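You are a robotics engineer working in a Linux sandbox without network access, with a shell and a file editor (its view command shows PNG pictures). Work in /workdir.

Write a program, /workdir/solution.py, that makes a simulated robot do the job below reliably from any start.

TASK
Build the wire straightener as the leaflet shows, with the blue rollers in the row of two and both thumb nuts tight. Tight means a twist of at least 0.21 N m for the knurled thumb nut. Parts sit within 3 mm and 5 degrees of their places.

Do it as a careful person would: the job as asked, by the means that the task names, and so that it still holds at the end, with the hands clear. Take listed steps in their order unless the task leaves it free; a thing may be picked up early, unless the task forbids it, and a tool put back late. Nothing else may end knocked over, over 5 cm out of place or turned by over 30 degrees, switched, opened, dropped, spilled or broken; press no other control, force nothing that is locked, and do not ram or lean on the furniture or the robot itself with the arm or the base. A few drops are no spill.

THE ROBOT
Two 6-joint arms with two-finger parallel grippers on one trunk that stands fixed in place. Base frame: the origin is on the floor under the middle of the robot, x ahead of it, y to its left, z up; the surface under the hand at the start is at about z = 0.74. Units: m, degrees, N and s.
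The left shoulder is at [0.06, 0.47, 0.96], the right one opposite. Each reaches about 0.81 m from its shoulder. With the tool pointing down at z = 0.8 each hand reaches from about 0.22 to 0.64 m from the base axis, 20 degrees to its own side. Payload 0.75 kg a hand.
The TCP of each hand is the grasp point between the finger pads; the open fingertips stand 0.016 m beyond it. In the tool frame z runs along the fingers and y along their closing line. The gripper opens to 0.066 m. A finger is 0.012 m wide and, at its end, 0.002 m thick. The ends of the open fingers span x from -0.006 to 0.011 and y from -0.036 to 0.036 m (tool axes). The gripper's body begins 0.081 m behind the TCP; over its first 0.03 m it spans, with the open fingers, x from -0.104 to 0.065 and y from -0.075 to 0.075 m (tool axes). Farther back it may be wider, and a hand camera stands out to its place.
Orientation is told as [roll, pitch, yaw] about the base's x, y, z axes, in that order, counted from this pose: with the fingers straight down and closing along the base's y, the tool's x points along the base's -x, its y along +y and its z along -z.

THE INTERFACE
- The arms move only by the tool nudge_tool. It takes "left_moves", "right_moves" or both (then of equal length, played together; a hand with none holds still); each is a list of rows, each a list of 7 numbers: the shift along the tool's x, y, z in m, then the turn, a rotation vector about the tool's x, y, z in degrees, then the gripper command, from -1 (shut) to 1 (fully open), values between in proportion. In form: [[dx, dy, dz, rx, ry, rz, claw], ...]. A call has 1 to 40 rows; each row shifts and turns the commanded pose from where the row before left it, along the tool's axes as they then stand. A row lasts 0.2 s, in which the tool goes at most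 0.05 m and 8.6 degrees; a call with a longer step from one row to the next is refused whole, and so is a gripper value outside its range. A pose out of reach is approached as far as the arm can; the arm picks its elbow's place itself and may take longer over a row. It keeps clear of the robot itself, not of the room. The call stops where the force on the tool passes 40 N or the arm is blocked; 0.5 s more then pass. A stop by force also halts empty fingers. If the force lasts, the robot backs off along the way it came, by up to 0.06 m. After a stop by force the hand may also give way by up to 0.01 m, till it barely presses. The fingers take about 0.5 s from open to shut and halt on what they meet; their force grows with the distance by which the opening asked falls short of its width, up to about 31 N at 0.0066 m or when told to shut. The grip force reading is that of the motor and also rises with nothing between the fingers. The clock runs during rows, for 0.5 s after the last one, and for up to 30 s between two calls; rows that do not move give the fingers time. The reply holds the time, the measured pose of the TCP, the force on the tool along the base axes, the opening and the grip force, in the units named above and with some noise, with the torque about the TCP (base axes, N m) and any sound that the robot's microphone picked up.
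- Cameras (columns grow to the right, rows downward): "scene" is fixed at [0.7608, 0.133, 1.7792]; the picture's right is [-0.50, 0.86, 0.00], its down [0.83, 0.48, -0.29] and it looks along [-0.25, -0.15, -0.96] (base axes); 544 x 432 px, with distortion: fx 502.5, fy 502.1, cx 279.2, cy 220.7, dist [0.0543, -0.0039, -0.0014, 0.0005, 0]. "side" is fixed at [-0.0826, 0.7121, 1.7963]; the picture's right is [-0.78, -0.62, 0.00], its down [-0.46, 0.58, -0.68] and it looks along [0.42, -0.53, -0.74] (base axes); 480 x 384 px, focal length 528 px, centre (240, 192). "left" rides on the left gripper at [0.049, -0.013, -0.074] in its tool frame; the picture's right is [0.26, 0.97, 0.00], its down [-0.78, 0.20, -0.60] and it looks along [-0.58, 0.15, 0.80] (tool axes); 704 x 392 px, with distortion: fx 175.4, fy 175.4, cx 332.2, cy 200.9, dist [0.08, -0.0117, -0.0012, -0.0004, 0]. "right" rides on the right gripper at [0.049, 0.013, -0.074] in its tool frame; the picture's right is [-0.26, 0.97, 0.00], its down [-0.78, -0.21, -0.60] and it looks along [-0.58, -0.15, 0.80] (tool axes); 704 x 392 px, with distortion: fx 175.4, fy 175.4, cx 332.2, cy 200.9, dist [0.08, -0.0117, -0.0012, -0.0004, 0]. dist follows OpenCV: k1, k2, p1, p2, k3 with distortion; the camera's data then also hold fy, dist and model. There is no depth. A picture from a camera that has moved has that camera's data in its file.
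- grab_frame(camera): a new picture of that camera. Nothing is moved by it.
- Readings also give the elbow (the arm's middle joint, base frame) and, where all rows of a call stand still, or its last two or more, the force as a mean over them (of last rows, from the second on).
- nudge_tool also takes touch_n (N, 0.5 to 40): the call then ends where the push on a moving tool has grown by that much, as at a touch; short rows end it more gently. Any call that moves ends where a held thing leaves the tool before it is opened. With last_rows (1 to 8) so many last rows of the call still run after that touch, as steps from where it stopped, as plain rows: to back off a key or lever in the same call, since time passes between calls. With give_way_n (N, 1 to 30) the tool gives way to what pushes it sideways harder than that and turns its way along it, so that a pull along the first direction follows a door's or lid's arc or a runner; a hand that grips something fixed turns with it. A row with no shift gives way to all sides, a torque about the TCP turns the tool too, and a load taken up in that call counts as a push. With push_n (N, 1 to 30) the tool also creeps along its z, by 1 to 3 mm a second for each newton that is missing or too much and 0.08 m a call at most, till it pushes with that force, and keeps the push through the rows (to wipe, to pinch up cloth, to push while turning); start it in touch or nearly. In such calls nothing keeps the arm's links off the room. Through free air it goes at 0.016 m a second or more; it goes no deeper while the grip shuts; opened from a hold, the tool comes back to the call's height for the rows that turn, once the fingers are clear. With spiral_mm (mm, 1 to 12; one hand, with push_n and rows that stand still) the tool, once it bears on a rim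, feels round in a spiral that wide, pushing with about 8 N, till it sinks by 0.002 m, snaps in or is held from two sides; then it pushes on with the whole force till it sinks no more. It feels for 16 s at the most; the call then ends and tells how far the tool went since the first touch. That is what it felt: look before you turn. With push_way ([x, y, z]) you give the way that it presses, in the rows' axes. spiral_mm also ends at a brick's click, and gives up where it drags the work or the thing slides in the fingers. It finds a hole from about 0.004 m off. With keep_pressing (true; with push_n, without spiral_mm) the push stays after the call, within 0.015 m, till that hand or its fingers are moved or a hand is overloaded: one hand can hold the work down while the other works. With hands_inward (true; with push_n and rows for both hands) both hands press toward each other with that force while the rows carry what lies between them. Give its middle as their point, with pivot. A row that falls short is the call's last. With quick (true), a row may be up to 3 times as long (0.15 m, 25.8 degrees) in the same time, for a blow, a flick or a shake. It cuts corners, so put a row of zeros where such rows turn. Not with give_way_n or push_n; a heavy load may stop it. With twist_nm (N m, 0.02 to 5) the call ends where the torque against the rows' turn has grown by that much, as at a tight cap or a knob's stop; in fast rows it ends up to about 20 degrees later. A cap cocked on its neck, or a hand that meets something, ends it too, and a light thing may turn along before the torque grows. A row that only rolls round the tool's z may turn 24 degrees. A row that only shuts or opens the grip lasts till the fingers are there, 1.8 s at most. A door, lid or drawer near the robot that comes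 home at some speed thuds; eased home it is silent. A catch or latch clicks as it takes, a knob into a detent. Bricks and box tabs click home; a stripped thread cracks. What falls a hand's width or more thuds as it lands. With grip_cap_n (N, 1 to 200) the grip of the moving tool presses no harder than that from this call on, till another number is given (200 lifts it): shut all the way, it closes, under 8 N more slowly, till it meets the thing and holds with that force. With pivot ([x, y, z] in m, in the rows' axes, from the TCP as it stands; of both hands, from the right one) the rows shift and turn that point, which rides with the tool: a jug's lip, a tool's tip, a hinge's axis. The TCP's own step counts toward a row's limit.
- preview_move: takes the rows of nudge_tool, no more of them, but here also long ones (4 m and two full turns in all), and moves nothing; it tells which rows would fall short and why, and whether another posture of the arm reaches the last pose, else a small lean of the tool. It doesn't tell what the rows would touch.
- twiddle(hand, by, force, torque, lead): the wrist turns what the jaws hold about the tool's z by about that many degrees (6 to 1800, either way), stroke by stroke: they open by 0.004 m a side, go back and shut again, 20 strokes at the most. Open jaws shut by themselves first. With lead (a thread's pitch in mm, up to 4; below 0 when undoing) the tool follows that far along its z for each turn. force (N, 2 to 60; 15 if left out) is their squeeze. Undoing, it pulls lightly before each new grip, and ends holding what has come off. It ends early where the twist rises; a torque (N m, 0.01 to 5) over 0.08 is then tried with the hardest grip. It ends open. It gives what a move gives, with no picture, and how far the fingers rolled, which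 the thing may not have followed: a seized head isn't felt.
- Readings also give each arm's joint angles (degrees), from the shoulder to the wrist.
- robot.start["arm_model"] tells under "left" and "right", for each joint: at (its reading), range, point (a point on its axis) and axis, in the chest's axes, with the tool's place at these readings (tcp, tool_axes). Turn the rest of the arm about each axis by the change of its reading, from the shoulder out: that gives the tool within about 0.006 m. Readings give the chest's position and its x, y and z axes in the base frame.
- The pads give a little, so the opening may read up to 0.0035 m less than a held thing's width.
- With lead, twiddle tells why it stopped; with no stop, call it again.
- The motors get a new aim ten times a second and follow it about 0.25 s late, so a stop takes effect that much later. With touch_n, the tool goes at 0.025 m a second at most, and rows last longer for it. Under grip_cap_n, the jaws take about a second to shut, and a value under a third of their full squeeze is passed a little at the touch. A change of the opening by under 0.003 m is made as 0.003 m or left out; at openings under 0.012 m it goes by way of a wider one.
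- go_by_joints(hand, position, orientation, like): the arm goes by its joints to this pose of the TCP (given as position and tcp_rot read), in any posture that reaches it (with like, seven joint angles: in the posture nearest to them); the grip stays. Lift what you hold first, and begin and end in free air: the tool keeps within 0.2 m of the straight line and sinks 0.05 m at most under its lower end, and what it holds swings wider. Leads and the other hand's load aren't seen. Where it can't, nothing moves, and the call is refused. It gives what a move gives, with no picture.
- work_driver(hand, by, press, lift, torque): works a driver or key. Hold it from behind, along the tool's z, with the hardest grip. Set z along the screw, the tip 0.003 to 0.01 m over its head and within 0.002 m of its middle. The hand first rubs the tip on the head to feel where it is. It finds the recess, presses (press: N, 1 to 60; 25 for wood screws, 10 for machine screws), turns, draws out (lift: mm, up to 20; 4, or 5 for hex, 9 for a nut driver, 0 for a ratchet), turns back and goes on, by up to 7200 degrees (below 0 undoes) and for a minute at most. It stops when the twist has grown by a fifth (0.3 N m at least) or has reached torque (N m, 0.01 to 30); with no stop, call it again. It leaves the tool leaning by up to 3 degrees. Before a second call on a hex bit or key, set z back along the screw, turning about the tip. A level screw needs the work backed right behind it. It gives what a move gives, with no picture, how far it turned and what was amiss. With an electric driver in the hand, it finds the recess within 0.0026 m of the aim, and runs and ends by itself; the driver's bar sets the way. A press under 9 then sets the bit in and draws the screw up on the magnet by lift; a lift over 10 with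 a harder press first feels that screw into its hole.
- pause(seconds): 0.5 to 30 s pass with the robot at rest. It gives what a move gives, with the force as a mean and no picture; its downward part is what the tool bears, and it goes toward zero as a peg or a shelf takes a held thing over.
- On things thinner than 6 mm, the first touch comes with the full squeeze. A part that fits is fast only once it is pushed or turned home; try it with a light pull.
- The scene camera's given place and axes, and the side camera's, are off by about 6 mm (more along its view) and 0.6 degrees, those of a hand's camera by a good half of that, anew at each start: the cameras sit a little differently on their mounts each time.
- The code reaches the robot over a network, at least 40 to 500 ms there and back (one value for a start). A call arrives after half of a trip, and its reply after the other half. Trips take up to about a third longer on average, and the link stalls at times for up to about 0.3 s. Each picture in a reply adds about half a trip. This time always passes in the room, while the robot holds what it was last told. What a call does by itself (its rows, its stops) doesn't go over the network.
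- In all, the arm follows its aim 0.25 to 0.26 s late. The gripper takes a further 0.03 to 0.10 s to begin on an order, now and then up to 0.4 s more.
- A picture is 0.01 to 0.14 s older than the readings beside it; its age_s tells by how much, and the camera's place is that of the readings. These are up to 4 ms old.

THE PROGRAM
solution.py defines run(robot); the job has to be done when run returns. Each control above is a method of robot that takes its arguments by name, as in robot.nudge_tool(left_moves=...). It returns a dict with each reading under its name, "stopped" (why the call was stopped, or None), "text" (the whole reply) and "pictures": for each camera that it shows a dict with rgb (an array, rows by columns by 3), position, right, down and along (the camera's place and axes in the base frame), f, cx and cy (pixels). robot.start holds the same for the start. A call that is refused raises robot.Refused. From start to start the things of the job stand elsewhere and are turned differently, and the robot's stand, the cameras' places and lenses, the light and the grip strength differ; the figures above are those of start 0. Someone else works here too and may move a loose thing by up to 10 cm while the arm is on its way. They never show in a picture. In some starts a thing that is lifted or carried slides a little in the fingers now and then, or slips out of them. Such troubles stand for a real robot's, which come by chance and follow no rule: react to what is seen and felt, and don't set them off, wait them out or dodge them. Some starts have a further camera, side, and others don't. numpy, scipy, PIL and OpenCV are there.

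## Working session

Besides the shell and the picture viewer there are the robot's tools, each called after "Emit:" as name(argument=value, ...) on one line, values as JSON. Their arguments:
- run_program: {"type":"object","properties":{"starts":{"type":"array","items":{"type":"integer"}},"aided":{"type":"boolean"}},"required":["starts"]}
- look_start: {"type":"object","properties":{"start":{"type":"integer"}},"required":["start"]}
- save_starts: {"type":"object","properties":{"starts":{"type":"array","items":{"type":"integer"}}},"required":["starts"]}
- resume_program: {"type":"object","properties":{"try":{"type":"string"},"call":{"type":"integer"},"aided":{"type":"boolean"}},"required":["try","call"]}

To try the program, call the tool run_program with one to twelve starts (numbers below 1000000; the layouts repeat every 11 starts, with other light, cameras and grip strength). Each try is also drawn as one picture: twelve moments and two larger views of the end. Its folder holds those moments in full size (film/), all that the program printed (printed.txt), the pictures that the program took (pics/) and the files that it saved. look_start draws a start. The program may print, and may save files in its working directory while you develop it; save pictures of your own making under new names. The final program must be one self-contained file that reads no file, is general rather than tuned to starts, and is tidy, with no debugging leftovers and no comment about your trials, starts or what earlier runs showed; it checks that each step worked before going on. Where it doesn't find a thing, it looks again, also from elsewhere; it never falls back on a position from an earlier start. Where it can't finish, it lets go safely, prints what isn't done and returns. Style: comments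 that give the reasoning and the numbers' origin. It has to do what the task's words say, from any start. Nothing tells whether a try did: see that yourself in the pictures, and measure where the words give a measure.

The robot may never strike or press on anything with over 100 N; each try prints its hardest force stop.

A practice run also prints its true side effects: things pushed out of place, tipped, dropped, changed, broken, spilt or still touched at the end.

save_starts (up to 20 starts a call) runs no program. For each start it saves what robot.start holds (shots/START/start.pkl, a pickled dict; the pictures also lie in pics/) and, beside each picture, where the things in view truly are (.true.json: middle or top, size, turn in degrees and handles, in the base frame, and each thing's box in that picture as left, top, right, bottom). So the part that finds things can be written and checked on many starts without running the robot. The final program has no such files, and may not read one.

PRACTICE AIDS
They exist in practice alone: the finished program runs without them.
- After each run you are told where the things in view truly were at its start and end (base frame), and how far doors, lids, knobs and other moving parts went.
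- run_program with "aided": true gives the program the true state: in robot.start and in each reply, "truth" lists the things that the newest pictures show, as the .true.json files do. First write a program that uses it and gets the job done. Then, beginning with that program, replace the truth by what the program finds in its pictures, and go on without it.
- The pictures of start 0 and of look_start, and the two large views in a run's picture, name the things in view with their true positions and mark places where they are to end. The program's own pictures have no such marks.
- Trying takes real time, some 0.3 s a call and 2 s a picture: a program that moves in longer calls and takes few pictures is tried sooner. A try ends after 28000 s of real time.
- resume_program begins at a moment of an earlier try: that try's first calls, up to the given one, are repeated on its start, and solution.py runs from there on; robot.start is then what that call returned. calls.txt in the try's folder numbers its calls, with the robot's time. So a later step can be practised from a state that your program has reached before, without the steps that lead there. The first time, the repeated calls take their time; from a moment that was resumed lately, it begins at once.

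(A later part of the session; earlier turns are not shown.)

```bash
cd /workdir/dev; ls; wc -l src/*; cat src/h_build.py
```

```text
__pycache__
arm.py
build.py
cal_s0.pkl
core.py
devjob.py
ed.py
final.py
freeze.sh
frozen
h1.py
h2.py
h3.py
h4.py
h5.py
job.py
m1.py
m2.py
make.py
mech.py
nutang.py
old
p1.py
p2.py
par.sh
r1.py
r2.py
r3.py
r4.py
r5.py
r6.py
r7.py
r8.py
r9.py
s1.py
s2.py
se.py
se2.py
se3.py
src
stub.py
sv.py
t1.py
t2.py
t3.py
t4.py
t5.py
t6.py
t7.py
t8.py
t9.py
util.py
    95 src/a_geometry.py
   207 src/b_shapes.py
   168 src/c_kinematics.py
   451 src/d_vision.py
   170 src/e_arm.py
   202 src/f_room.py
   407 src/g_job.py
   593 src/h_build.py
     8 src/i_run.py
  2301 total
# ============================================================================ taking up and putting down

Plan = namedtuple('Plan', 'cost side hold part stance direct', defaults=(np.inf,) + (None,) * 5)
WIDE = 0.042                            # the opening round a post or nut: 7 mm to each side of the knurl
SPARE_ROOM = {'left': np.array([0.34, 0.22, TABLE]), 'right': np.array([0.34, -0.26, TABLE])}


class Handler(Workplace):
    """Takes parts up, puts them aside and tows the base."""

    def seat_stance(self, side, hold, seat, things):
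        if by_its_ends(hold) or abs(slant_of(hold)) > (4 if hold.kind == 'nut' else 66):
            return Stance()
        # Should the fingertips come down on the rollers first, the plate drops the last bit by itself.
        seat = seat.raised(0.005 if hold.kind == 'plate' else 0.002)
        return stance(side, hold, seat, width_of(hold) + 0.006, things, higher=0)

    def plan(self, parts, seat=None, ignoring=()):
        """The cheapest way to take one of the parts, for that seat or else to put it aside."""
        kind, best = parts[0].kind, Plan()
        things = [thing for thing in self.things() if thing not in ignoring]
        at_seat = [thing for thing in things if [thing] != parts]
        for skewed in (False, True):
            # Of the turned parts, only one that lies on its side can swing round between the fingers.
            these = [part for part in parts if not skewed or kind == 'plate' or abs(part.R[2, 2]) < 0.4]
            options = []
            for side, hold in itertools.product(SIGN, holds(kind, skewed) if these and best.cost == np.inf else ()):
                then = squeezed(hold)
                direct = self.seat_stance(side, then, seat, at_seat).cost if seat and not (skewed and kind == 'plate') else np.inf
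                unsafe = (skew_of(hold) / 20) ** 2
                if kind == 'plate':     # it is thin, and held far from its middle it would sag in the fingers
                    unsafe = (skew_of(hold) / 4) ** 2 + (norm(hold.p - PAD) / 0.02) ** 2
                onward = min(direct, detour_cost(then))
                options.append((onward + unsafe + (slant_of(then) / 90) ** 2, side, hold, onward == direct))
            for onward, side, hold, direct in sorted(options, key=lambda option: option[0]):
                for part in these if onward < best.cost else ():
                    pose = stance(side, hold, part, opening_for(hold), [thing for thing in things if thing is not part])
                    if onward + pose.cost < best.cost:
                        best = Plan(onward + pose.cost, side, hold, part, pose, direct)
        return best

    def doubt(self, part):
        """Forget the part and look closely at where it was."""
        self.loose.remove(part)
        if part.kind == 'plate':
            self.add_plate(part)
            return
        self.look_around(part.p, 0.03)
        if not any(norm(other.p - part.p) < 0.03 for other in self.loose if other.kind == part.kind):
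            self.false_finds[part.kind].append(part.p)
            if part.sure:               # it was there, so it has been moved
                self.look_around(part.p, 0.13)

    def take(self, parts, seat=None):
        """Take one of the parts up and give the plan for that; None if a closer look came first."""
        plan = self.plan(parts, seat)
        part = plan.part or min(parts, key=lambda part: part.sure)
        self.note('plan', part.kind, part.p * 1e3, deg(part.tilt), part.sure, plan.cost, plan.side, plan.hold and slant_of(plan.hold), plan.direct)
        if not part.sure:
            return self.doubt(part)
        if not plan.part:
            return self.make_room(parts)
        arm, opening = self.arms[plan.side], opening_for(plan.hold)
        arm.open_to(opening)
        self.travel(arm, plan.stance.p + 0.035 * EZ, plan.stance.R)
        # Seen from the posture of the grasp, the errors of the arm's model all but cancel.
        seen = self.seen_again(part, [arm.look()])
        if seen.score < 0.75:
            return self.doubt(part)
        self.loose[self.loose.index(part)] = seen
        pose = stance(arm.side, plan.hold, seen, opening, self.things(but=seen), [plan.stance.spin])
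        if pose.cost == np.inf or norm(seen.p - part.p) > 0.008:
            return None
        over = pose.p + 0.023 * EZ
        arm.play(arm.path_to(over, pose.R, 0.01) + arm.path_to(pose.p, pose.R, 0.007, (over, pose.R)))
        arm.settle(pose.p, pose.R, 0.0012, 4)
        hold = seen.inside(*arm.pose)
        arm.grip(0)
        self.note('gripped', arm.gap * 1e3, (hold.p - plan.hold.p) * 1e3)
        if not -0.0045 < arm.gap - width_of(plan.hold) < 0.007:
            arm.grip(opening)
            seen.sure = False
            raise Miss(f'the fingers missed the {NAME[part.kind]}', seen.p)
        arm.held, self.fetched[part.kind] = squeezed(hold), True
        self.loose.remove(seen)
        # Held squarely, a part reads up to 2 mm less than its width, never more.
        return plan._replace(direct=plan.direct and arm.gap < width_of(plan.hold) + 0.0012)

    def make_room(self, parts):
        """None of the parts can be taken: put aside the nearest neighbour that is in the way and can be."""
        others = [other for other in self.loose if other not in parts and other.kind != 'plate']
        near = sorted(others, key=lambda other: min(norm(other.p - part.p) for part in parts))[:4]
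        for group in [[other] for other in near] + [near]:
            if self.plan(parts, ignoring=group).part:
                for other in group:
                    if self.plan([other]).part:
                        return self.clear_away(other)
        for part in parts:
            part.sure = False
        raise Miss(f'the {NAME[parts[0].kind]} is out of reach', parts[0].p)

    def clear_away(self, part, keep_off=()):
        plan = self.take([part])
        if plan:
            self.put_aside(self.arms[plan.side], keep_off)

    def free_spots(self, side, keep_off):
        """Places on the bare table near the arm, the roomiest first."""
        spots = SPARE_ROOM[side] + lattice(np.arange(-0.06, 0.061, 0.03), np.arange(-0.18, 0.181, 0.03), [0.01]).reshape(-1, 3)
        room = np.min([thing.distance(spots) for thing in self.things() + list(keep_off)], 0)
        return spots[np.argsort(0.15 * norm(spots - SPARE_ROOM[side], axis=1) - np.minimum(room, 0.07))]

    def put_down_options(self, side, hold, spot):
        """The cost and tool pose of each way to put the part down there, and how it will then rest."""
        things, gap = self.things(), width_of(hold) + 0.008
        if stands_up(hold, slack=4):
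            part = Thing(hold.kind, spot, rz(np.pi / 2)).resting_on(TABLE)
            righted = hold.at(hold.p, ry(-rad(tilt_left(hold)) * (hold.kind != 'axle')) @ hold.R)
            pose = stance(side, righted, part.raised(0.003), gap, things, higher=0.02)
            yield pose.cost, pose, part
        elif hold.kind != 'plate':
            for way in rad(np.arange(0, 360, 20)):
                part = Thing(hold.kind, spot, rz(way) @ ry(rad(RESTING[hold.kind][1]))).resting_on(TABLE)
                pose = stance(side, hold, part.raised(0.003), gap, things, higher=0.02)
                # Lay it so that it can be stood up from the next hold.
                onward = [detour_cost(head_up(then)) + stance(side, then, part, opening_for(then), things).cost
                          for then in holds(hold.kind, False) if pose.cost < np.inf and stands_up(head_up(then))]
                yield pose.cost + min(onward + [20]), pose, part

    def put_aside(self, arm, keep_off=()):
        def lowered(p, R):
            """As far down as the part, or else a fingertip, lets the hand go."""
            return p - EZ * clearances([(p, R)], arm.gap, [], arm.held)[0]

        spots = self.free_spots(arm.side, keep_off)
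        for spot in spots:
            cost, (*_, p, R), part = min(self.put_down_options(arm.side, arm.held, spot), key=lambda option: option[0])
            if cost < np.inf and all(max(overlap(part, thing), overlap(thing, part)) < -0.005 for thing in self.things()):
                part.sure = part.kind != 'plate'
                break
        else:                           # there is no good way, so it may rest anyhow
            p, R = spots[0], upright_over(arm.side, spots[0], 0)
            part = arm.held.carried(p, R).resting_on(TABLE)
        self.travel(arm, lowered(p, R) + 0.028 * EZ, R)
        self.check_hold(arm, arm.look())
        p = lowered(p, R)
        arm.line(p, R, 0.006, touching=True)
        if lowered(*arm.pose)[2] < arm.pose[0][2] - 0.001:
            arm.line(p - 0.001 * EZ, R, 0.003, touching=True)
        self.loose.append(part.at(np.r_[arm.load.p[:2], part.p[2]], part.R))
        self.loose[-1].sure = part.sure
        self.note('aside', part.kind, self.loose[-1].p * 1e3, deg(arm.load.tilt), (arm.load.foot - TABLE) * 1e3, part.sure)
        arm.let_go()
        arm.line(p + 0.04 * EZ, R, 0.01)

    def check_hold(self, arm, view):
        """Measure how the part sits in the fingers, as it may have swung or slid down. Tells whether that is clear."""
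        axes = np.kron(np.eye(2), view.tool[1])
        usual = axes @ np.diag(np.r_[0.0015, 0.0006, 0.001, rad([0.7, 2, 0.7])] ** 2) @ axes.T
        slid = usual + spread(0, 0.003, 0, 0)
        load, fits = arm.held.carried(*view.tool), []
        # One picture hardly tells nearer from smaller, so a rarer cause has to fit better by a margin.
        for slide, prior, margin in [(0, usual, 0), (0, 9 * usual, 0.08)] + [(z, slid, 0.06) for z in (0.005, 0.01, 0.015)]:
            seen = load.raised(-slide)
            x = locate(seen, [view], prior).x
            edges = quality(seen.nudged(x), [view])[0]
            fits.append((edges - margin - 0.008 * min(surprise(x, prior), 15), edges, seen.nudged(x)))
            if fits[0][0] > 0.65:
                break
        _, edges, seen = max(fits, key=lambda fit: fit[0])
        hold = seen.inside(*view.tool)
        self.note('hold', edges, (hold.p - arm.held.p) * 1e3, deg(turn_of(hold.R @ arm.held.R.T)))
        if edges < 0.33:
            return False
        shift, arm.held = norm(hold.p - arm.held.p), hold
        # How far it has slid doesn't show from within 25 degrees of straight above.
        return shift < 0.005 or unit(view.p - seen.p)[2] < 0.9

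    # ------------------------------------------------------------------------ towing

    def plan_tow(self):
        """The best way to pull the base by one of its posts to where both hands can work on it."""
        base, options = self.base, []
        goals = lattice(np.arange(0.285, 0.48, 0.015), np.arange(-0.2, 0.08, 0.015), [DECK]).reshape(-1, 1, 1, 3)
        t, bows = np.linspace(0, 1, 17)[:, None], np.linspace(-1.2, 1.2, 7)[:, None, None]
        for end, post in enumerate(self.posts):
            chord = goals - post.p
            ways = (post.p + t * chord + t * (1 - t) * bows * np.cross(EZ, chord)).reshape(-1, len(t), 3)
            backs, steps = towed(unit(base.p - post.p), ways), np.diff(ways, axis=1)
            pushed = (unit(steps) * backs[:, 1:]).sum(2).max(1)         # a pushed trailer jackknifes
            costs = 4 * (awkwardness(ways[:, -1] + 0.094 * backs[:, -1], backs[:, -1]) ** 2).sum(0)
            costs += 3 * norm(steps, axis=2).sum(1)
            bent = 1 - (unit(steps[:, 0]) * unit(steps[:, -1])).sum(1)
            costs += np.where((pushed > 0.35) | (ways[..., 0].min(1) < 0.28), np.inf, bent / 2)
            options += [(costs[k], end, ways[k], backs[k]) for k in np.argsort(costs)[:150] if costs[k] < np.inf]
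        outline, best = base.shape.skin[base.shape.skin[:, 2] == 0][::5] - 0.005 * EZ, (np.inf,)
        parts = [part for part in self.loose if part.kind != 'plate']
        for cost, end, way, backs in sorted(options, key=lambda option: option[0]):
            if cost > best[0]:
                break
            poses = [base.at(p + 0.094 * back, rz(azimuth(back) + np.pi * end)) for p, back in zip(way[::2], backs[::2])]
            # What lies close by at the start is in the way only if the base comes closer still.
            swept = np.array([pose.world(outline) for pose in poses])
            for thing in self.trays + self.fixtures[1:2]:
                gaps = thing.distance(swept).min(1)
                cost += (max(min(gaps[0], 0.012) - gaps.min(), 0) / 0.008) ** 2
            gaps = np.array([pose.distance(np.reshape([np.r_[part.p[:2], 0.75] for part in parts], (-1, 3))) for pose in poses])
            in_the_way = [part for part, gap in zip(parts, gaps.T) if gap.min() < min(gap[0] - 0.004, part.shape.radius + 0.012)]
            cost += 1.2 * len(in_the_way)
            # With the plate on, the handle is what stands out of it: the stud or its nut.
            post = Thing('post', way[0] + 0.027 * self.covered * EZ, rz(azimuth(way[len(way) // 2] - way[0])))
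            for side, slant in itertools.product(SIGN, (0, 15, 28)) if cost < best[0] else ():
                # The pads' faces take the pull, so the fingers close along it.
                pose = stance(side, across('post', slant), post, WIDE, self.things(), rad([90, 70, 110, -90, -70, -110]))
                if pose.cost < np.inf:
                    # The shoulder stalls where the pull has a lever of about 0.6 m round it.
                    lever = abs(np.cross(way[1:] - SHOULDER[side], unit(np.diff(way, axis=0)))[:, 2]).max()
                    total = cost + pose.cost / 2 + reach_cost(side, pose.p + way[-1] - way[0], pose.R)
                    total += (max(lever - 0.4, 0) / 0.12) ** 2
                    if total < best[0]:
                        best = total, self.arms[side], pose, way, poses, in_the_way
        if best[0] == np.inf:
            raise Trouble('the base cannot be brought within reach')
        self.note('tow', best[0], best[1].side, best[3][0] * 1e3, best[3][-1] * 1e3, best[4][-1].p * 1e3, deg(azimuth(best[4][-1].R[:, 0])), awkwardness(best[4][-1].p, best[4][-1].R[:, 0]), [part.kind for part in best[5]])
        return best[1:]

    def tow(self, arm, pose, way):
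        arm.open_to(WIDE)
        self.travel(arm, pose.p + 0.05 * EZ, pose.R)
        base = self.sight(arm.look(), 'base')
        if not base:
            return
        error = min(base.world(POSTS) - way[0], key=norm)
< truncated lines 297-392 >
...take the hands away and tell what is left to do."""
        for arm in self.arms.values():
            try:
                if arm.held:
                    self.put_aside(arm)
                self.park(arm)
            except (Trouble, Miss, self.robot.Refused) as trouble:
                print(f'The {arm.side} hand was not cleared: {trouble}.')
        left = {kind: len(spots) - sum(part.kind == kind for part in self.fitted) for kind, spots in STEPS}
        undone = [f'fitting {count} x {NAME[kind]}' for kind, count in left.items() if count]
        undone += ['tightening a thumb nut'] * bool(self.to_tighten)
        print(f'Not done: {", ".join(undone)}.' if undone else 'The straightener is built and both thumb nuts are tight.')

    def places_near(self, p, within):
        return [place for place in self.open_places() if norm((self.base.world(place.p) - p)[:2]) < within]

    def strays(self):
        """The loose parts that lie on the base."""
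        return [part for part in self.loose if self.base.distance(np.r_[part.p[:2], 0.75]) < 0.01 and part.p[2] > DECK]

    def fit(self, place):
        """One move toward getting a part of that kind to its place."""
        # What has fallen on the base has to come off it first; but a nut on a post may be in its thread.
        strays = self.strays()
        if strays and strays[0].kind != place.kind:
            return self.clear_away(strays[0])
        if strays and place.kind == 'nut' and any(self.check_place(each) for each in self.places_near(strays[0].p, 0.008)):
            return
        parts = strays[:1] or [part for part in self.loose if part.kind == place.kind]
        if not parts:
            # One that was not seen on its seat may be there all the same.
            if not any(self.check_place(each) for each in self.open_places()):
                self.search(place.kind)
            return
        plan = self.take(parts, place.carried(self.base.p, self.base.R))
        if plan and plan.direct:
            self.insert(self.arms[plan.side], place)

    def peep(self, arm, p, R):
        """The side step from the tool pose p, R that lets the camera see past a held plate or nut."""
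        steps = {'plate': [(0, -0.055 * SIGN[arm.side], 0), (0, 0.075 * SIGN[arm.side], 0)],
                 'nut': [(-0.03, 0, 0), (-0.015, 0.025, 0), (-0.015, -0.025, 0)]}.get(arm.held.kind, [])
        steps = [R @ step * [1, 1, 0] for step in steps]
        return next((step for step in steps if reach_cost(arm.side, p + step, R, 0) < np.inf), np.zeros(3))

    def line_up(self, arm, place):
        """Hover by the place until one picture has both the held part and the base where they should be.

        Gives the seat and the tool's axes for it, or None if the base has gone.
        """
        above = (SEATS[place.kind][1][0] + 0.012) * EZ
        seat, load = place.carried(self.base.p, self.base.R), arm.load
        if place.kind == 'plate' and norm(load.p - seat.p) < 0.016 and load.R[:, 0] @ seat.R[:, 0] > 0:
            # It hangs on a stud already and would jam there if it were lifted, so it is only swung round.
            return seat, rz(azimuth(seat.R[:, 0]) - azimuth(load.R[:, 0])) @ arm.pose[1]
        pose = self.seat_stance(arm.side, arm.held, seat, self.things())
        if pose.cost == np.inf:
            raise Miss(f'the {NAME[place.kind]} lies badly in the fingers', seat.p)
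        R = upright_over(arm.side, seat.p, -SWING) if place.kind == 'nut' else pose.R
        step = self.peep(arm, seat.p + above - R @ arm.held.p, R)
        self.travel(arm, seat.p + above + step - R @ arm.held.p, R)
        for _ in range(4):
            view = arm.look()
            clear = self.check_hold(arm, view)
            hidden = len(visible_edges(self.base, view, self.built + [arm.load])[0]) < 40
            base = self.sight(view, 'base') or (self.base if hidden else None)
            if not base:
                self.put_aside(arm)
                return self.find_base_again()
            if not clear or self.seat_stance(arm.side, arm.held, seat, self.things()).cost == np.inf:
                raise Miss(f'the {NAME[place.kind]} has slid in the fingers', seat.p)
            seat = place.carried(base.p, base.R)
            if place.kind == 'plate':
                R = seat.R @ arm.held.R.T
            elif place.kind != 'nut':
                R = turn_onto(R @ arm.held.R[:, 2], EZ) @ R
            self.note('hover', (arm.load.p - seat.p - above - step) * 1e3, deg(arm.load.tilt))
            if norm(arm.load.p - seat.p - above - step) < 0.008 and norm(turn_of(R @ arm.pose[1].T)) < rad(4):
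                break
            arm.line(seat.p + above + step - R @ arm.held.p, R, 0.008)
        if step.any():
            arm.line(seat.p + above - R @ arm.held.p, R, 0.012)
        return seat, R

    def press(self, arm, p, R, rim, depth=0.011):
        """Bring the held part exactly over p, 3 mm above the rim, and aim `depth` below that. Gives its height over p.

        On the rim the soft joints of an outstretched arm make 11 mm about 10 N: enough to slide in over a chamfer.
        """
        over = p + (rim + 0.003) * EZ - R @ arm.held.p
        arm.line(over, R, 0.005)
        arm.settle(over, R, 0.0007)
        before = arm.load.p - p  # dev
        arm.line(over - (0.003 + depth) * EZ, R, 0.003, touching=True)
        self.note('peck', rim * 1e3, before * 1e3, (arm.load.p - p) * 1e3)
        return arm.load.p[2] - p[2]

    def lower(self, arm, seat, R, tries):
        """Feel the part down past each rim, a step aside each time it stays on one."""
        line_of_sight = rz(azimuth(R @ (arm.held.p - MOUNT[arm.side][0])))
        for rim in SEATS[seat.kind][1]:
            heights = (self.press(arm, seat.p + line_of_sight @ step, R, rim) for step in SIDE_STEPS[:tries])
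            if all(height > rim - 0.005 for height in itertools.chain([arm.load.p[2] - seat.p[2]], heights)):
                return False
        for deeper in (0.003, 0.007, 0.011):
            arm.line(np.r_[arm.load.p[:2], seat.p[2] - deeper] - R @ arm.held.p, R, 0.004, touching=True)
            self.note('down', (arm.load.p - seat.p) * 1e3)
            if arm.load.p[2] - seat.p[2] < 0.0015:
                break
        return True

    def insert(self, arm, place):
        for tries in (8, 16):
            lined_up = self.line_up(arm, place)
            if not lined_up:
                return
            if self.start_nut(arm, *lined_up) if place.kind == 'nut' else self.lower(arm, *lined_up, tries):
                break
        else:
            self.to_check.append(place)
            raise Miss(f'the {NAME[place.kind]} did not go on', lined_up[0].p)
        arm.let_go()
        p, R = arm.pose
        arm.line(p + 0.05 * EZ, R, 0.012)
        if not self.take_stock(arm, place):
            raise Miss(f'the {NAME[place.kind]} is not on its seat', lined_up[0].p)

    def on_seat(self, place, base, views):
        """The part as the views have it on or over its seat in that base, with its score, and by how much it is too high."""
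        seat, others = place.carried(base.p, base.R), [base] * (place.kind != 'axle')
        others += [part.carried(base.p, base.R) for part in self.fitted if norm(part.p - place.p) > 0]
        raised = [seat.raised(z) for z in np.arange(0, SEATS[place.kind][1][0] + 0.002, 0.002)]
        moves = np.pad(lattice(*[np.linspace(-0.001, 0.001, 3)] * 2).reshape(-1, 2), ((0, 0), (0, 4)))
        part = max(raised, key=lambda part: match(part, views, moves, 0.8, others, 29).max())
        part = part.nudged(fit_edges(part, views, spread(0.0006, 0.001, 1, 0.3), [2, 2], others).x)
        self.note('seated', part.kind, (part.p - seat.p) * 1e3, deg(part.tilt), *quality(part, views, others))
        return part.scored(quality(part, views, others)[0]), part.p[2] - seat.p[2]

    def inspect(self, arm, place, expected=True):
        """The part on or over that seat, or None, and by how much it is too high.

        It looks from three sides, unless the part is expected and looks well from where the hand is.
        """
        # Half way between how well the edges fit a part that is there and an empty seat; steel on the base shows least.
        enough = 0.33 if place.kind == 'axle' else 0.52
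        view = arm.look()
        base = expected and self.sight(view, 'base')
        if base:
            part, high = self.on_seat(place, base, [view])
            if part.score > enough + 0.05 and (high < 0.004 or place.kind == 'nut'):
                return part, high
        for lost in (False, True):
            if lost:
                self.find_base_again()
            views = self.look_from(arm, self.base.world(place.p), 0.15, (-35, 30, -40), (0, 35, 0), (35, 30, 40))
            if any([self.sight(view, 'base') for view in views]):
                break
        part, high = self.on_seat(place, self.base, [each.place(self.cal) for each in views or [view]])
        return part if part.score > enough else None, high

    def take_stock(self, arm, place, expected=True):
        """Count a part as fitted if the pictures have it on that seat; stuck higher up, it is loose. Gives the part."""
        part, high = self.inspect(arm, place, expected)
        self.fitted = [other for other in self.fitted if norm(other.p - place.p) > 0]
        if part and (high < 0.004 or place.kind == 'nut'):
            self.fitted.append(place)
            self.loose = [other for other in self.loose if norm(other.p - part.p) > 0.008]
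        elif part:
            part.score, part.sure = part.score + 1, True
            self.loose = [other for other in self.loose if norm(other.p - part.p) > 0.008] + [part]
        if place.kind == 'nut':
            # Drawing one end of the plate down may ease the other, so the first nut is tested again.
            self.to_tighten = [other for other in self.fitted[::-1] if other.kind == 'nut']
        return part

    def check_place(self, place):
        arm = self.nearest_arm(self.base.p)
        arm.open_to(0.066)
        return self.take_stock(arm, place, expected=False)

    def audit(self, place):
        """A seat that gave trouble may be taken already, or what belongs under it may be out of place."""
        if not self.check_place(place) and not self.strays():
            for part in list(self.fitted):
                if part.kind in UNDER[place.kind] and (place.kind == 'plate' or norm((part.p - place.p)[:2]) < 0.01):
                    self.check_place(part)

    # ------------------------------------------------------------------------ the nuts

    def start_nut(self, arm, seat, R):
        """Press the nut on the stud's point and turn it, so that the thread has it when it is let go."""
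        rim = SEATS['nut'][1][0]
        # Near its shoulder the arm is stiffer, by the square of the lever, and would push the nut up through the fingers.
        depth = 0.011 * min(norm((seat.p - SHOULDER[arm.side])[:2]) / 0.54, 1) ** 2
        for step in SIDE_STEPS[:6]:
            self.press(arm, seat.p + step, R, rim, depth)
            arm.roll(2 * SWING, 10, twist_nm=0.15)
            self.note('started', (arm.load.p - seat.p) * 1e3, arm.held.p * 1e3, depth * 1e3, arm.stopped[:60])
            # The chamfers and that much of a turn let it down by over 3 mm.
            if arm.load.p[2] - seat.p[2] < rim - 0.0015:
                return True
            arm.roll(-SWING - arm.wrist, 15)
        return False

    def reach_for_nut(self, arm, place):
        """Look at the nut on that seat and bring the open fingers round it. Gives it."""
        seat = place.carried(self.base.p, self.base.R)
        arm.open_to(WIDE)
        self.travel(arm, seat.p + 0.055 * EZ, upright_over(arm.side, seat.p, 0))
        nut, _ = self.inspect(arm, place)
        if not nut:
            self.to_check.append(place)
            raise Miss('the thumb nut did not stay on its post', seat.p)
        R = upright_over(arm.side, nut.p, 0)
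        self.travel(arm, nut.p + 0.03 * EZ, R)
        arm.line(nut.p - R @ PAD, R, 0.008)
        return nut

    def stroke(self, arm, place, start, angle, step, **stop):
        """Grip the nut with the wrist at `start` degrees, turn it and let go. Tells whether `stop` ended the turn.

        The fingertips reach 2 mm past the knurl. It lies 2 mm off the wrist's axis toward the pads' middle,
        since a slipping hand rolls off it to the side that it began on.
        """
        nut, grasp = self.in_hand or self.reach_for_nut(arm, place), np.array([0.002, 0, 0.0135])
        arm.settle(nut.p - arm.pose[1] @ grasp, arm.pose[1], 0.004, 1)
        arm.roll(start - arm.wrist, 23)
        R = upright_over(arm.side, nut.p, start)
        arm.line(nut.p - R @ grasp, R, 0.008)
        arm.settle(nut.p - R @ grasp, R, 0.001, 4)
        arm.grip(0, grip_cap_n=28)      # with a harder grip the whole base would turn before the pads slip
        if abs(arm.gap - GRIP['nut'][0]) > 0.005:
            arm.grip(WIDE)
            raise Miss('the thumb nut was not between the fingers', nut.p)
        began = arm.pose[0]
        reached = arm.roll(angle, step, **stop)
        self.note('stroke', stop, reached, arm.wrist - start, (began - nut.p + R @ grasp) @ R * 1e3, (arm.pose[0] - began) @ R * 1e3, arm.gap * 1e3, self.robot.last[arm.side + '_torque'][2], self.robot.last[arm.side + '_grip_force'])
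        # A hand that has strayed by 5 mm may have taken the base along, and has to look again.
        drop = np.clip(self.base.own(nut.p)[2] - place.p[2], 0, PITCH * (arm.wrist - start) / 360)
        self.in_hand = nut.raised(-drop) if norm(arm.pose[0] - began) < 0.005 else None
        arm.let_go(WIDE)
        return reached

    def screw_down(self, place):
        """Run the nut down in long strokes, then tighten it in short ones until the pads slip on it."""
        seat, self.in_hand = place.carried(self.base.p, self.base.R), None
        arm = min(self.arms.values(), key=lambda arm: (arm.side == 'left')
                  + reach_cost(arm.side, seat.p + 0.013 * EZ, upright_over(arm.side, seat.p, -SWING), 0.04))
        # The 8 mm of thread take seven such strokes.
        for _ in range(0 if place in self.tested else 10):
            if self.stroke(arm, place, -SWING, 2 * SWING, 15, twist_nm=0.12):
                break
        # How much the pads hold depends on how they meet the knurl, so each stroke begins at another angle.
        starts = itertools.count(-60, 10)
        tight = any(self.stroke(arm, place, next(starts), 30, 2, twist_nm=TESTED) for _ in range(8))
        # A stop makes the wrist spring back a little: end on strokes without one.
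        for _ in range(4):
            self.stroke(arm, place, next(starts), 35, 3)
        arm.line(arm.pose[0] + 0.045 * EZ, arm.pose[1], 0.012)
        nut, high = self.inspect(arm, place)
        if tight and nut and high < 0.004:
            self.to_tighten.remove(place)
            self.tested.append(place)
```

```bash
cd /workdir/dev; sed -n 215,325p src/h_build.py; cat src/i_run.py
```

```text
                if pose.cost < np.inf:
                    # The shoulder stalls where the pull has a lever of about 0.6 m round it.
                    lever = abs(np.cross(way[1:] - SHOULDER[side], unit(np.diff(way, axis=0)))[:, 2]).max()
                    total = cost + pose.cost / 2 + reach_cost(side, pose.p + way[-1] - way[0], pose.R)
                    total += (max(lever - 0.4, 0) / 0.12) ** 2
                    if total < best[0]:
                        best = total, self.arms[side], pose, way, poses, in_the_way
        if best[0] == np.inf:
            raise Trouble('the base cannot be brought within reach')
        self.note('tow', best[0], best[1].side, best[3][0] * 1e3, best[3][-1] * 1e3, best[4][-1].p * 1e3, deg(azimuth(best[4][-1].R[:, 0])), awkwardness(best[4][-1].p, best[4][-1].R[:, 0]), [part.kind for part in best[5]])
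        return best[1:]

    def tow(self, arm, pose, way):
        arm.open_to(WIDE)
        self.travel(arm, pose.p + 0.05 * EZ, pose.R)
        base = self.sight(arm.look(), 'base')
        if not base:
            return
        error = min(base.world(POSTS) - way[0], key=norm)
        points = pose.p + way - way[0] + error * np.linspace(1, 0, len(way))[:, None]
        arm.line(points[0], pose.R, 0.012)
        arm.grip(0)
        # Under the base's drag the soft joints trail by several degrees: lead them by what they trail.
        lead, aim = np.zeros(6), arm.q
        for point in np.r_[points[1:], points[-1:]]:
            goal = self.cal.joints(arm.side, point, pose.R)
            p, R = chain(arm.side, goal + lead)[:2]
            last, aim = aim, joints_for(arm.side, np.maximum(p, [NEAREST_X, -1, 0]), R)
            if arm.gap < 0.003 or not arm.play([(last + aim) / 2, aim], touching=True):
                break
            lead = aim - goal + 0.6 * (goal - arm.q)
            self.note('towing', (arm.pose[0] - point) * 1e3, deg(lead), arm.gap * 1e3)
        arm.let_go(WIDE)

    def bring_base_near(self):
        """Where it starts, neither hand can stand upright over both posts, as turning a nut needs."""
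        arm, pose, way, poses, in_the_way = self.plan_tow()
        if in_the_way:
            return self.clear_away(in_the_way[0], poses)
        self.tow(arm, pose, way)
        self.find_base_again()


# ============================================================================ building

# The height of each part's middle over the base's top, and the heights over that seat at which
# its bore or pin meets a rim on the way down.
SEATS = {'axle': (0.0105, (0.012,)), 'bush': (0.014, (0.029, 0.02)), 'white': (0.015, (0.026, 0.017)),
         'blue': (0.015, (0.026, 0.017)), 'plate': (0.0275, (0.0175, 0.009)), 'nut': (0.038, (0.011,))}
UNDER = {'axle': (), 'bush': ('axle',), 'white': ('bush',), 'blue': ('bush',), 'plate': ('white', 'blue'), 'nut': ()}
# The leaflet's steps.
STEPS = [('axle', HOLES), ('bush', HOLES), ('white', HOLES[:3]), ('blue', HOLES[3:]), ('plate', np.zeros((1, 3))), ('nut', POSTS)]
# Side steps for feeling a part onto its place: a sunflower pattern out to 4.5 mm along the camera's
# line of sight, where a picture tells least, and to 2.5 mm across it.
SIDE_STEPS = np.sqrt(np.arange(16))[:, None] * heading(np.pi + 2.4 * np.arange(-1, 15)) * [0.00115, 0.00065, 0]
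SWING = 140                             # degrees to each side that the wrist rolls when it turns a nut
PITCH = 0.00125                         # of the M8 studs
TESTED = 0.23                           # N m: a tenth over the twist asked for; the pads slip from about 0.25 on


class Builder(Handler):
    """Goes through the leaflet's steps."""

    def __init__(self, robot):
        super().__init__(robot)
        self.to_tighten = []            # the fitted nuts that have yet to pass a twist test
        self.tested = []                # those that have passed one, and need no more running down
        self.in_hand = None             # the nut that the fingers stand round
        self.to_look_at = []            # spots where something went wrong
        self.to_check = []              # seats that may not be as they are thought to be

    def open_places(self):
        """The places of the first unfinished step, the farthest from the hand first so that it never reaches over a part."""
        for kind, spots in STEPS:
            done = [part.p for part in self.fitted if part.kind == kind]
            places = [Thing(kind, spot + SEATS[kind][0] * EZ) for spot in spots if all(norm((p - spot)[:2]) > 0.01 for p in done)]
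            if places:
                shoulder = SHOULDER['left' if kind in ('axle', 'bush') else 'right']
                return sorted(places, key=lambda place: -norm(self.base.world(place.p) - shoulder))
        return []

    def build(self):
        most, idle = 0, 0
        while self.open_places() or self.to_tighten:
            self.note('checkpoint')
            try:
                self.next_move()
            except Miss as miss:
                self.note('MISS', miss, miss.where * 1e3)
                self.to_look_at.append(miss.where)
                if not any(arm.held for arm in self.arms.values()):     # it may have dropped on a seat
                    self.to_check += self.places_near(miss.where, 0.025)
            most, idle = max(most, len(self.fitted)), 0 if len(self.fitted) > most else idle + 1
            if idle > 30:
                raise Trouble('30 moves in a row brought no further part into its place')

    def next_move(self):
        laden = [arm for arm in self.arms.values() if arm.held]
        if laden:
            self.put_aside(laden[0])
        elif not self.covered and all(part.kind != 'plate' for part in self.loose):
            self.search('plate')        # before all else, since it may lie on top of anything
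        elif self.to_check:
            self.audit(self.to_check.pop())
        elif self.to_look_at:
            self.look_around(self.to_look_at.pop(), 0.12)
        elif awkwardness(self.base.p, self.base.R[:, 0]).max() > 1:
            self.bring_base_near()
        elif self.to_tighten:
            self.screw_down(self.to_tighten[0])
        else:
def run(robot):
    builder = Builder(robot)
    try:
        builder.survey()
        builder.build()
    except (Trouble, Miss, robot.Refused) as trouble:
        print(f'Stopped: {trouble}.')
    builder.finish()
```

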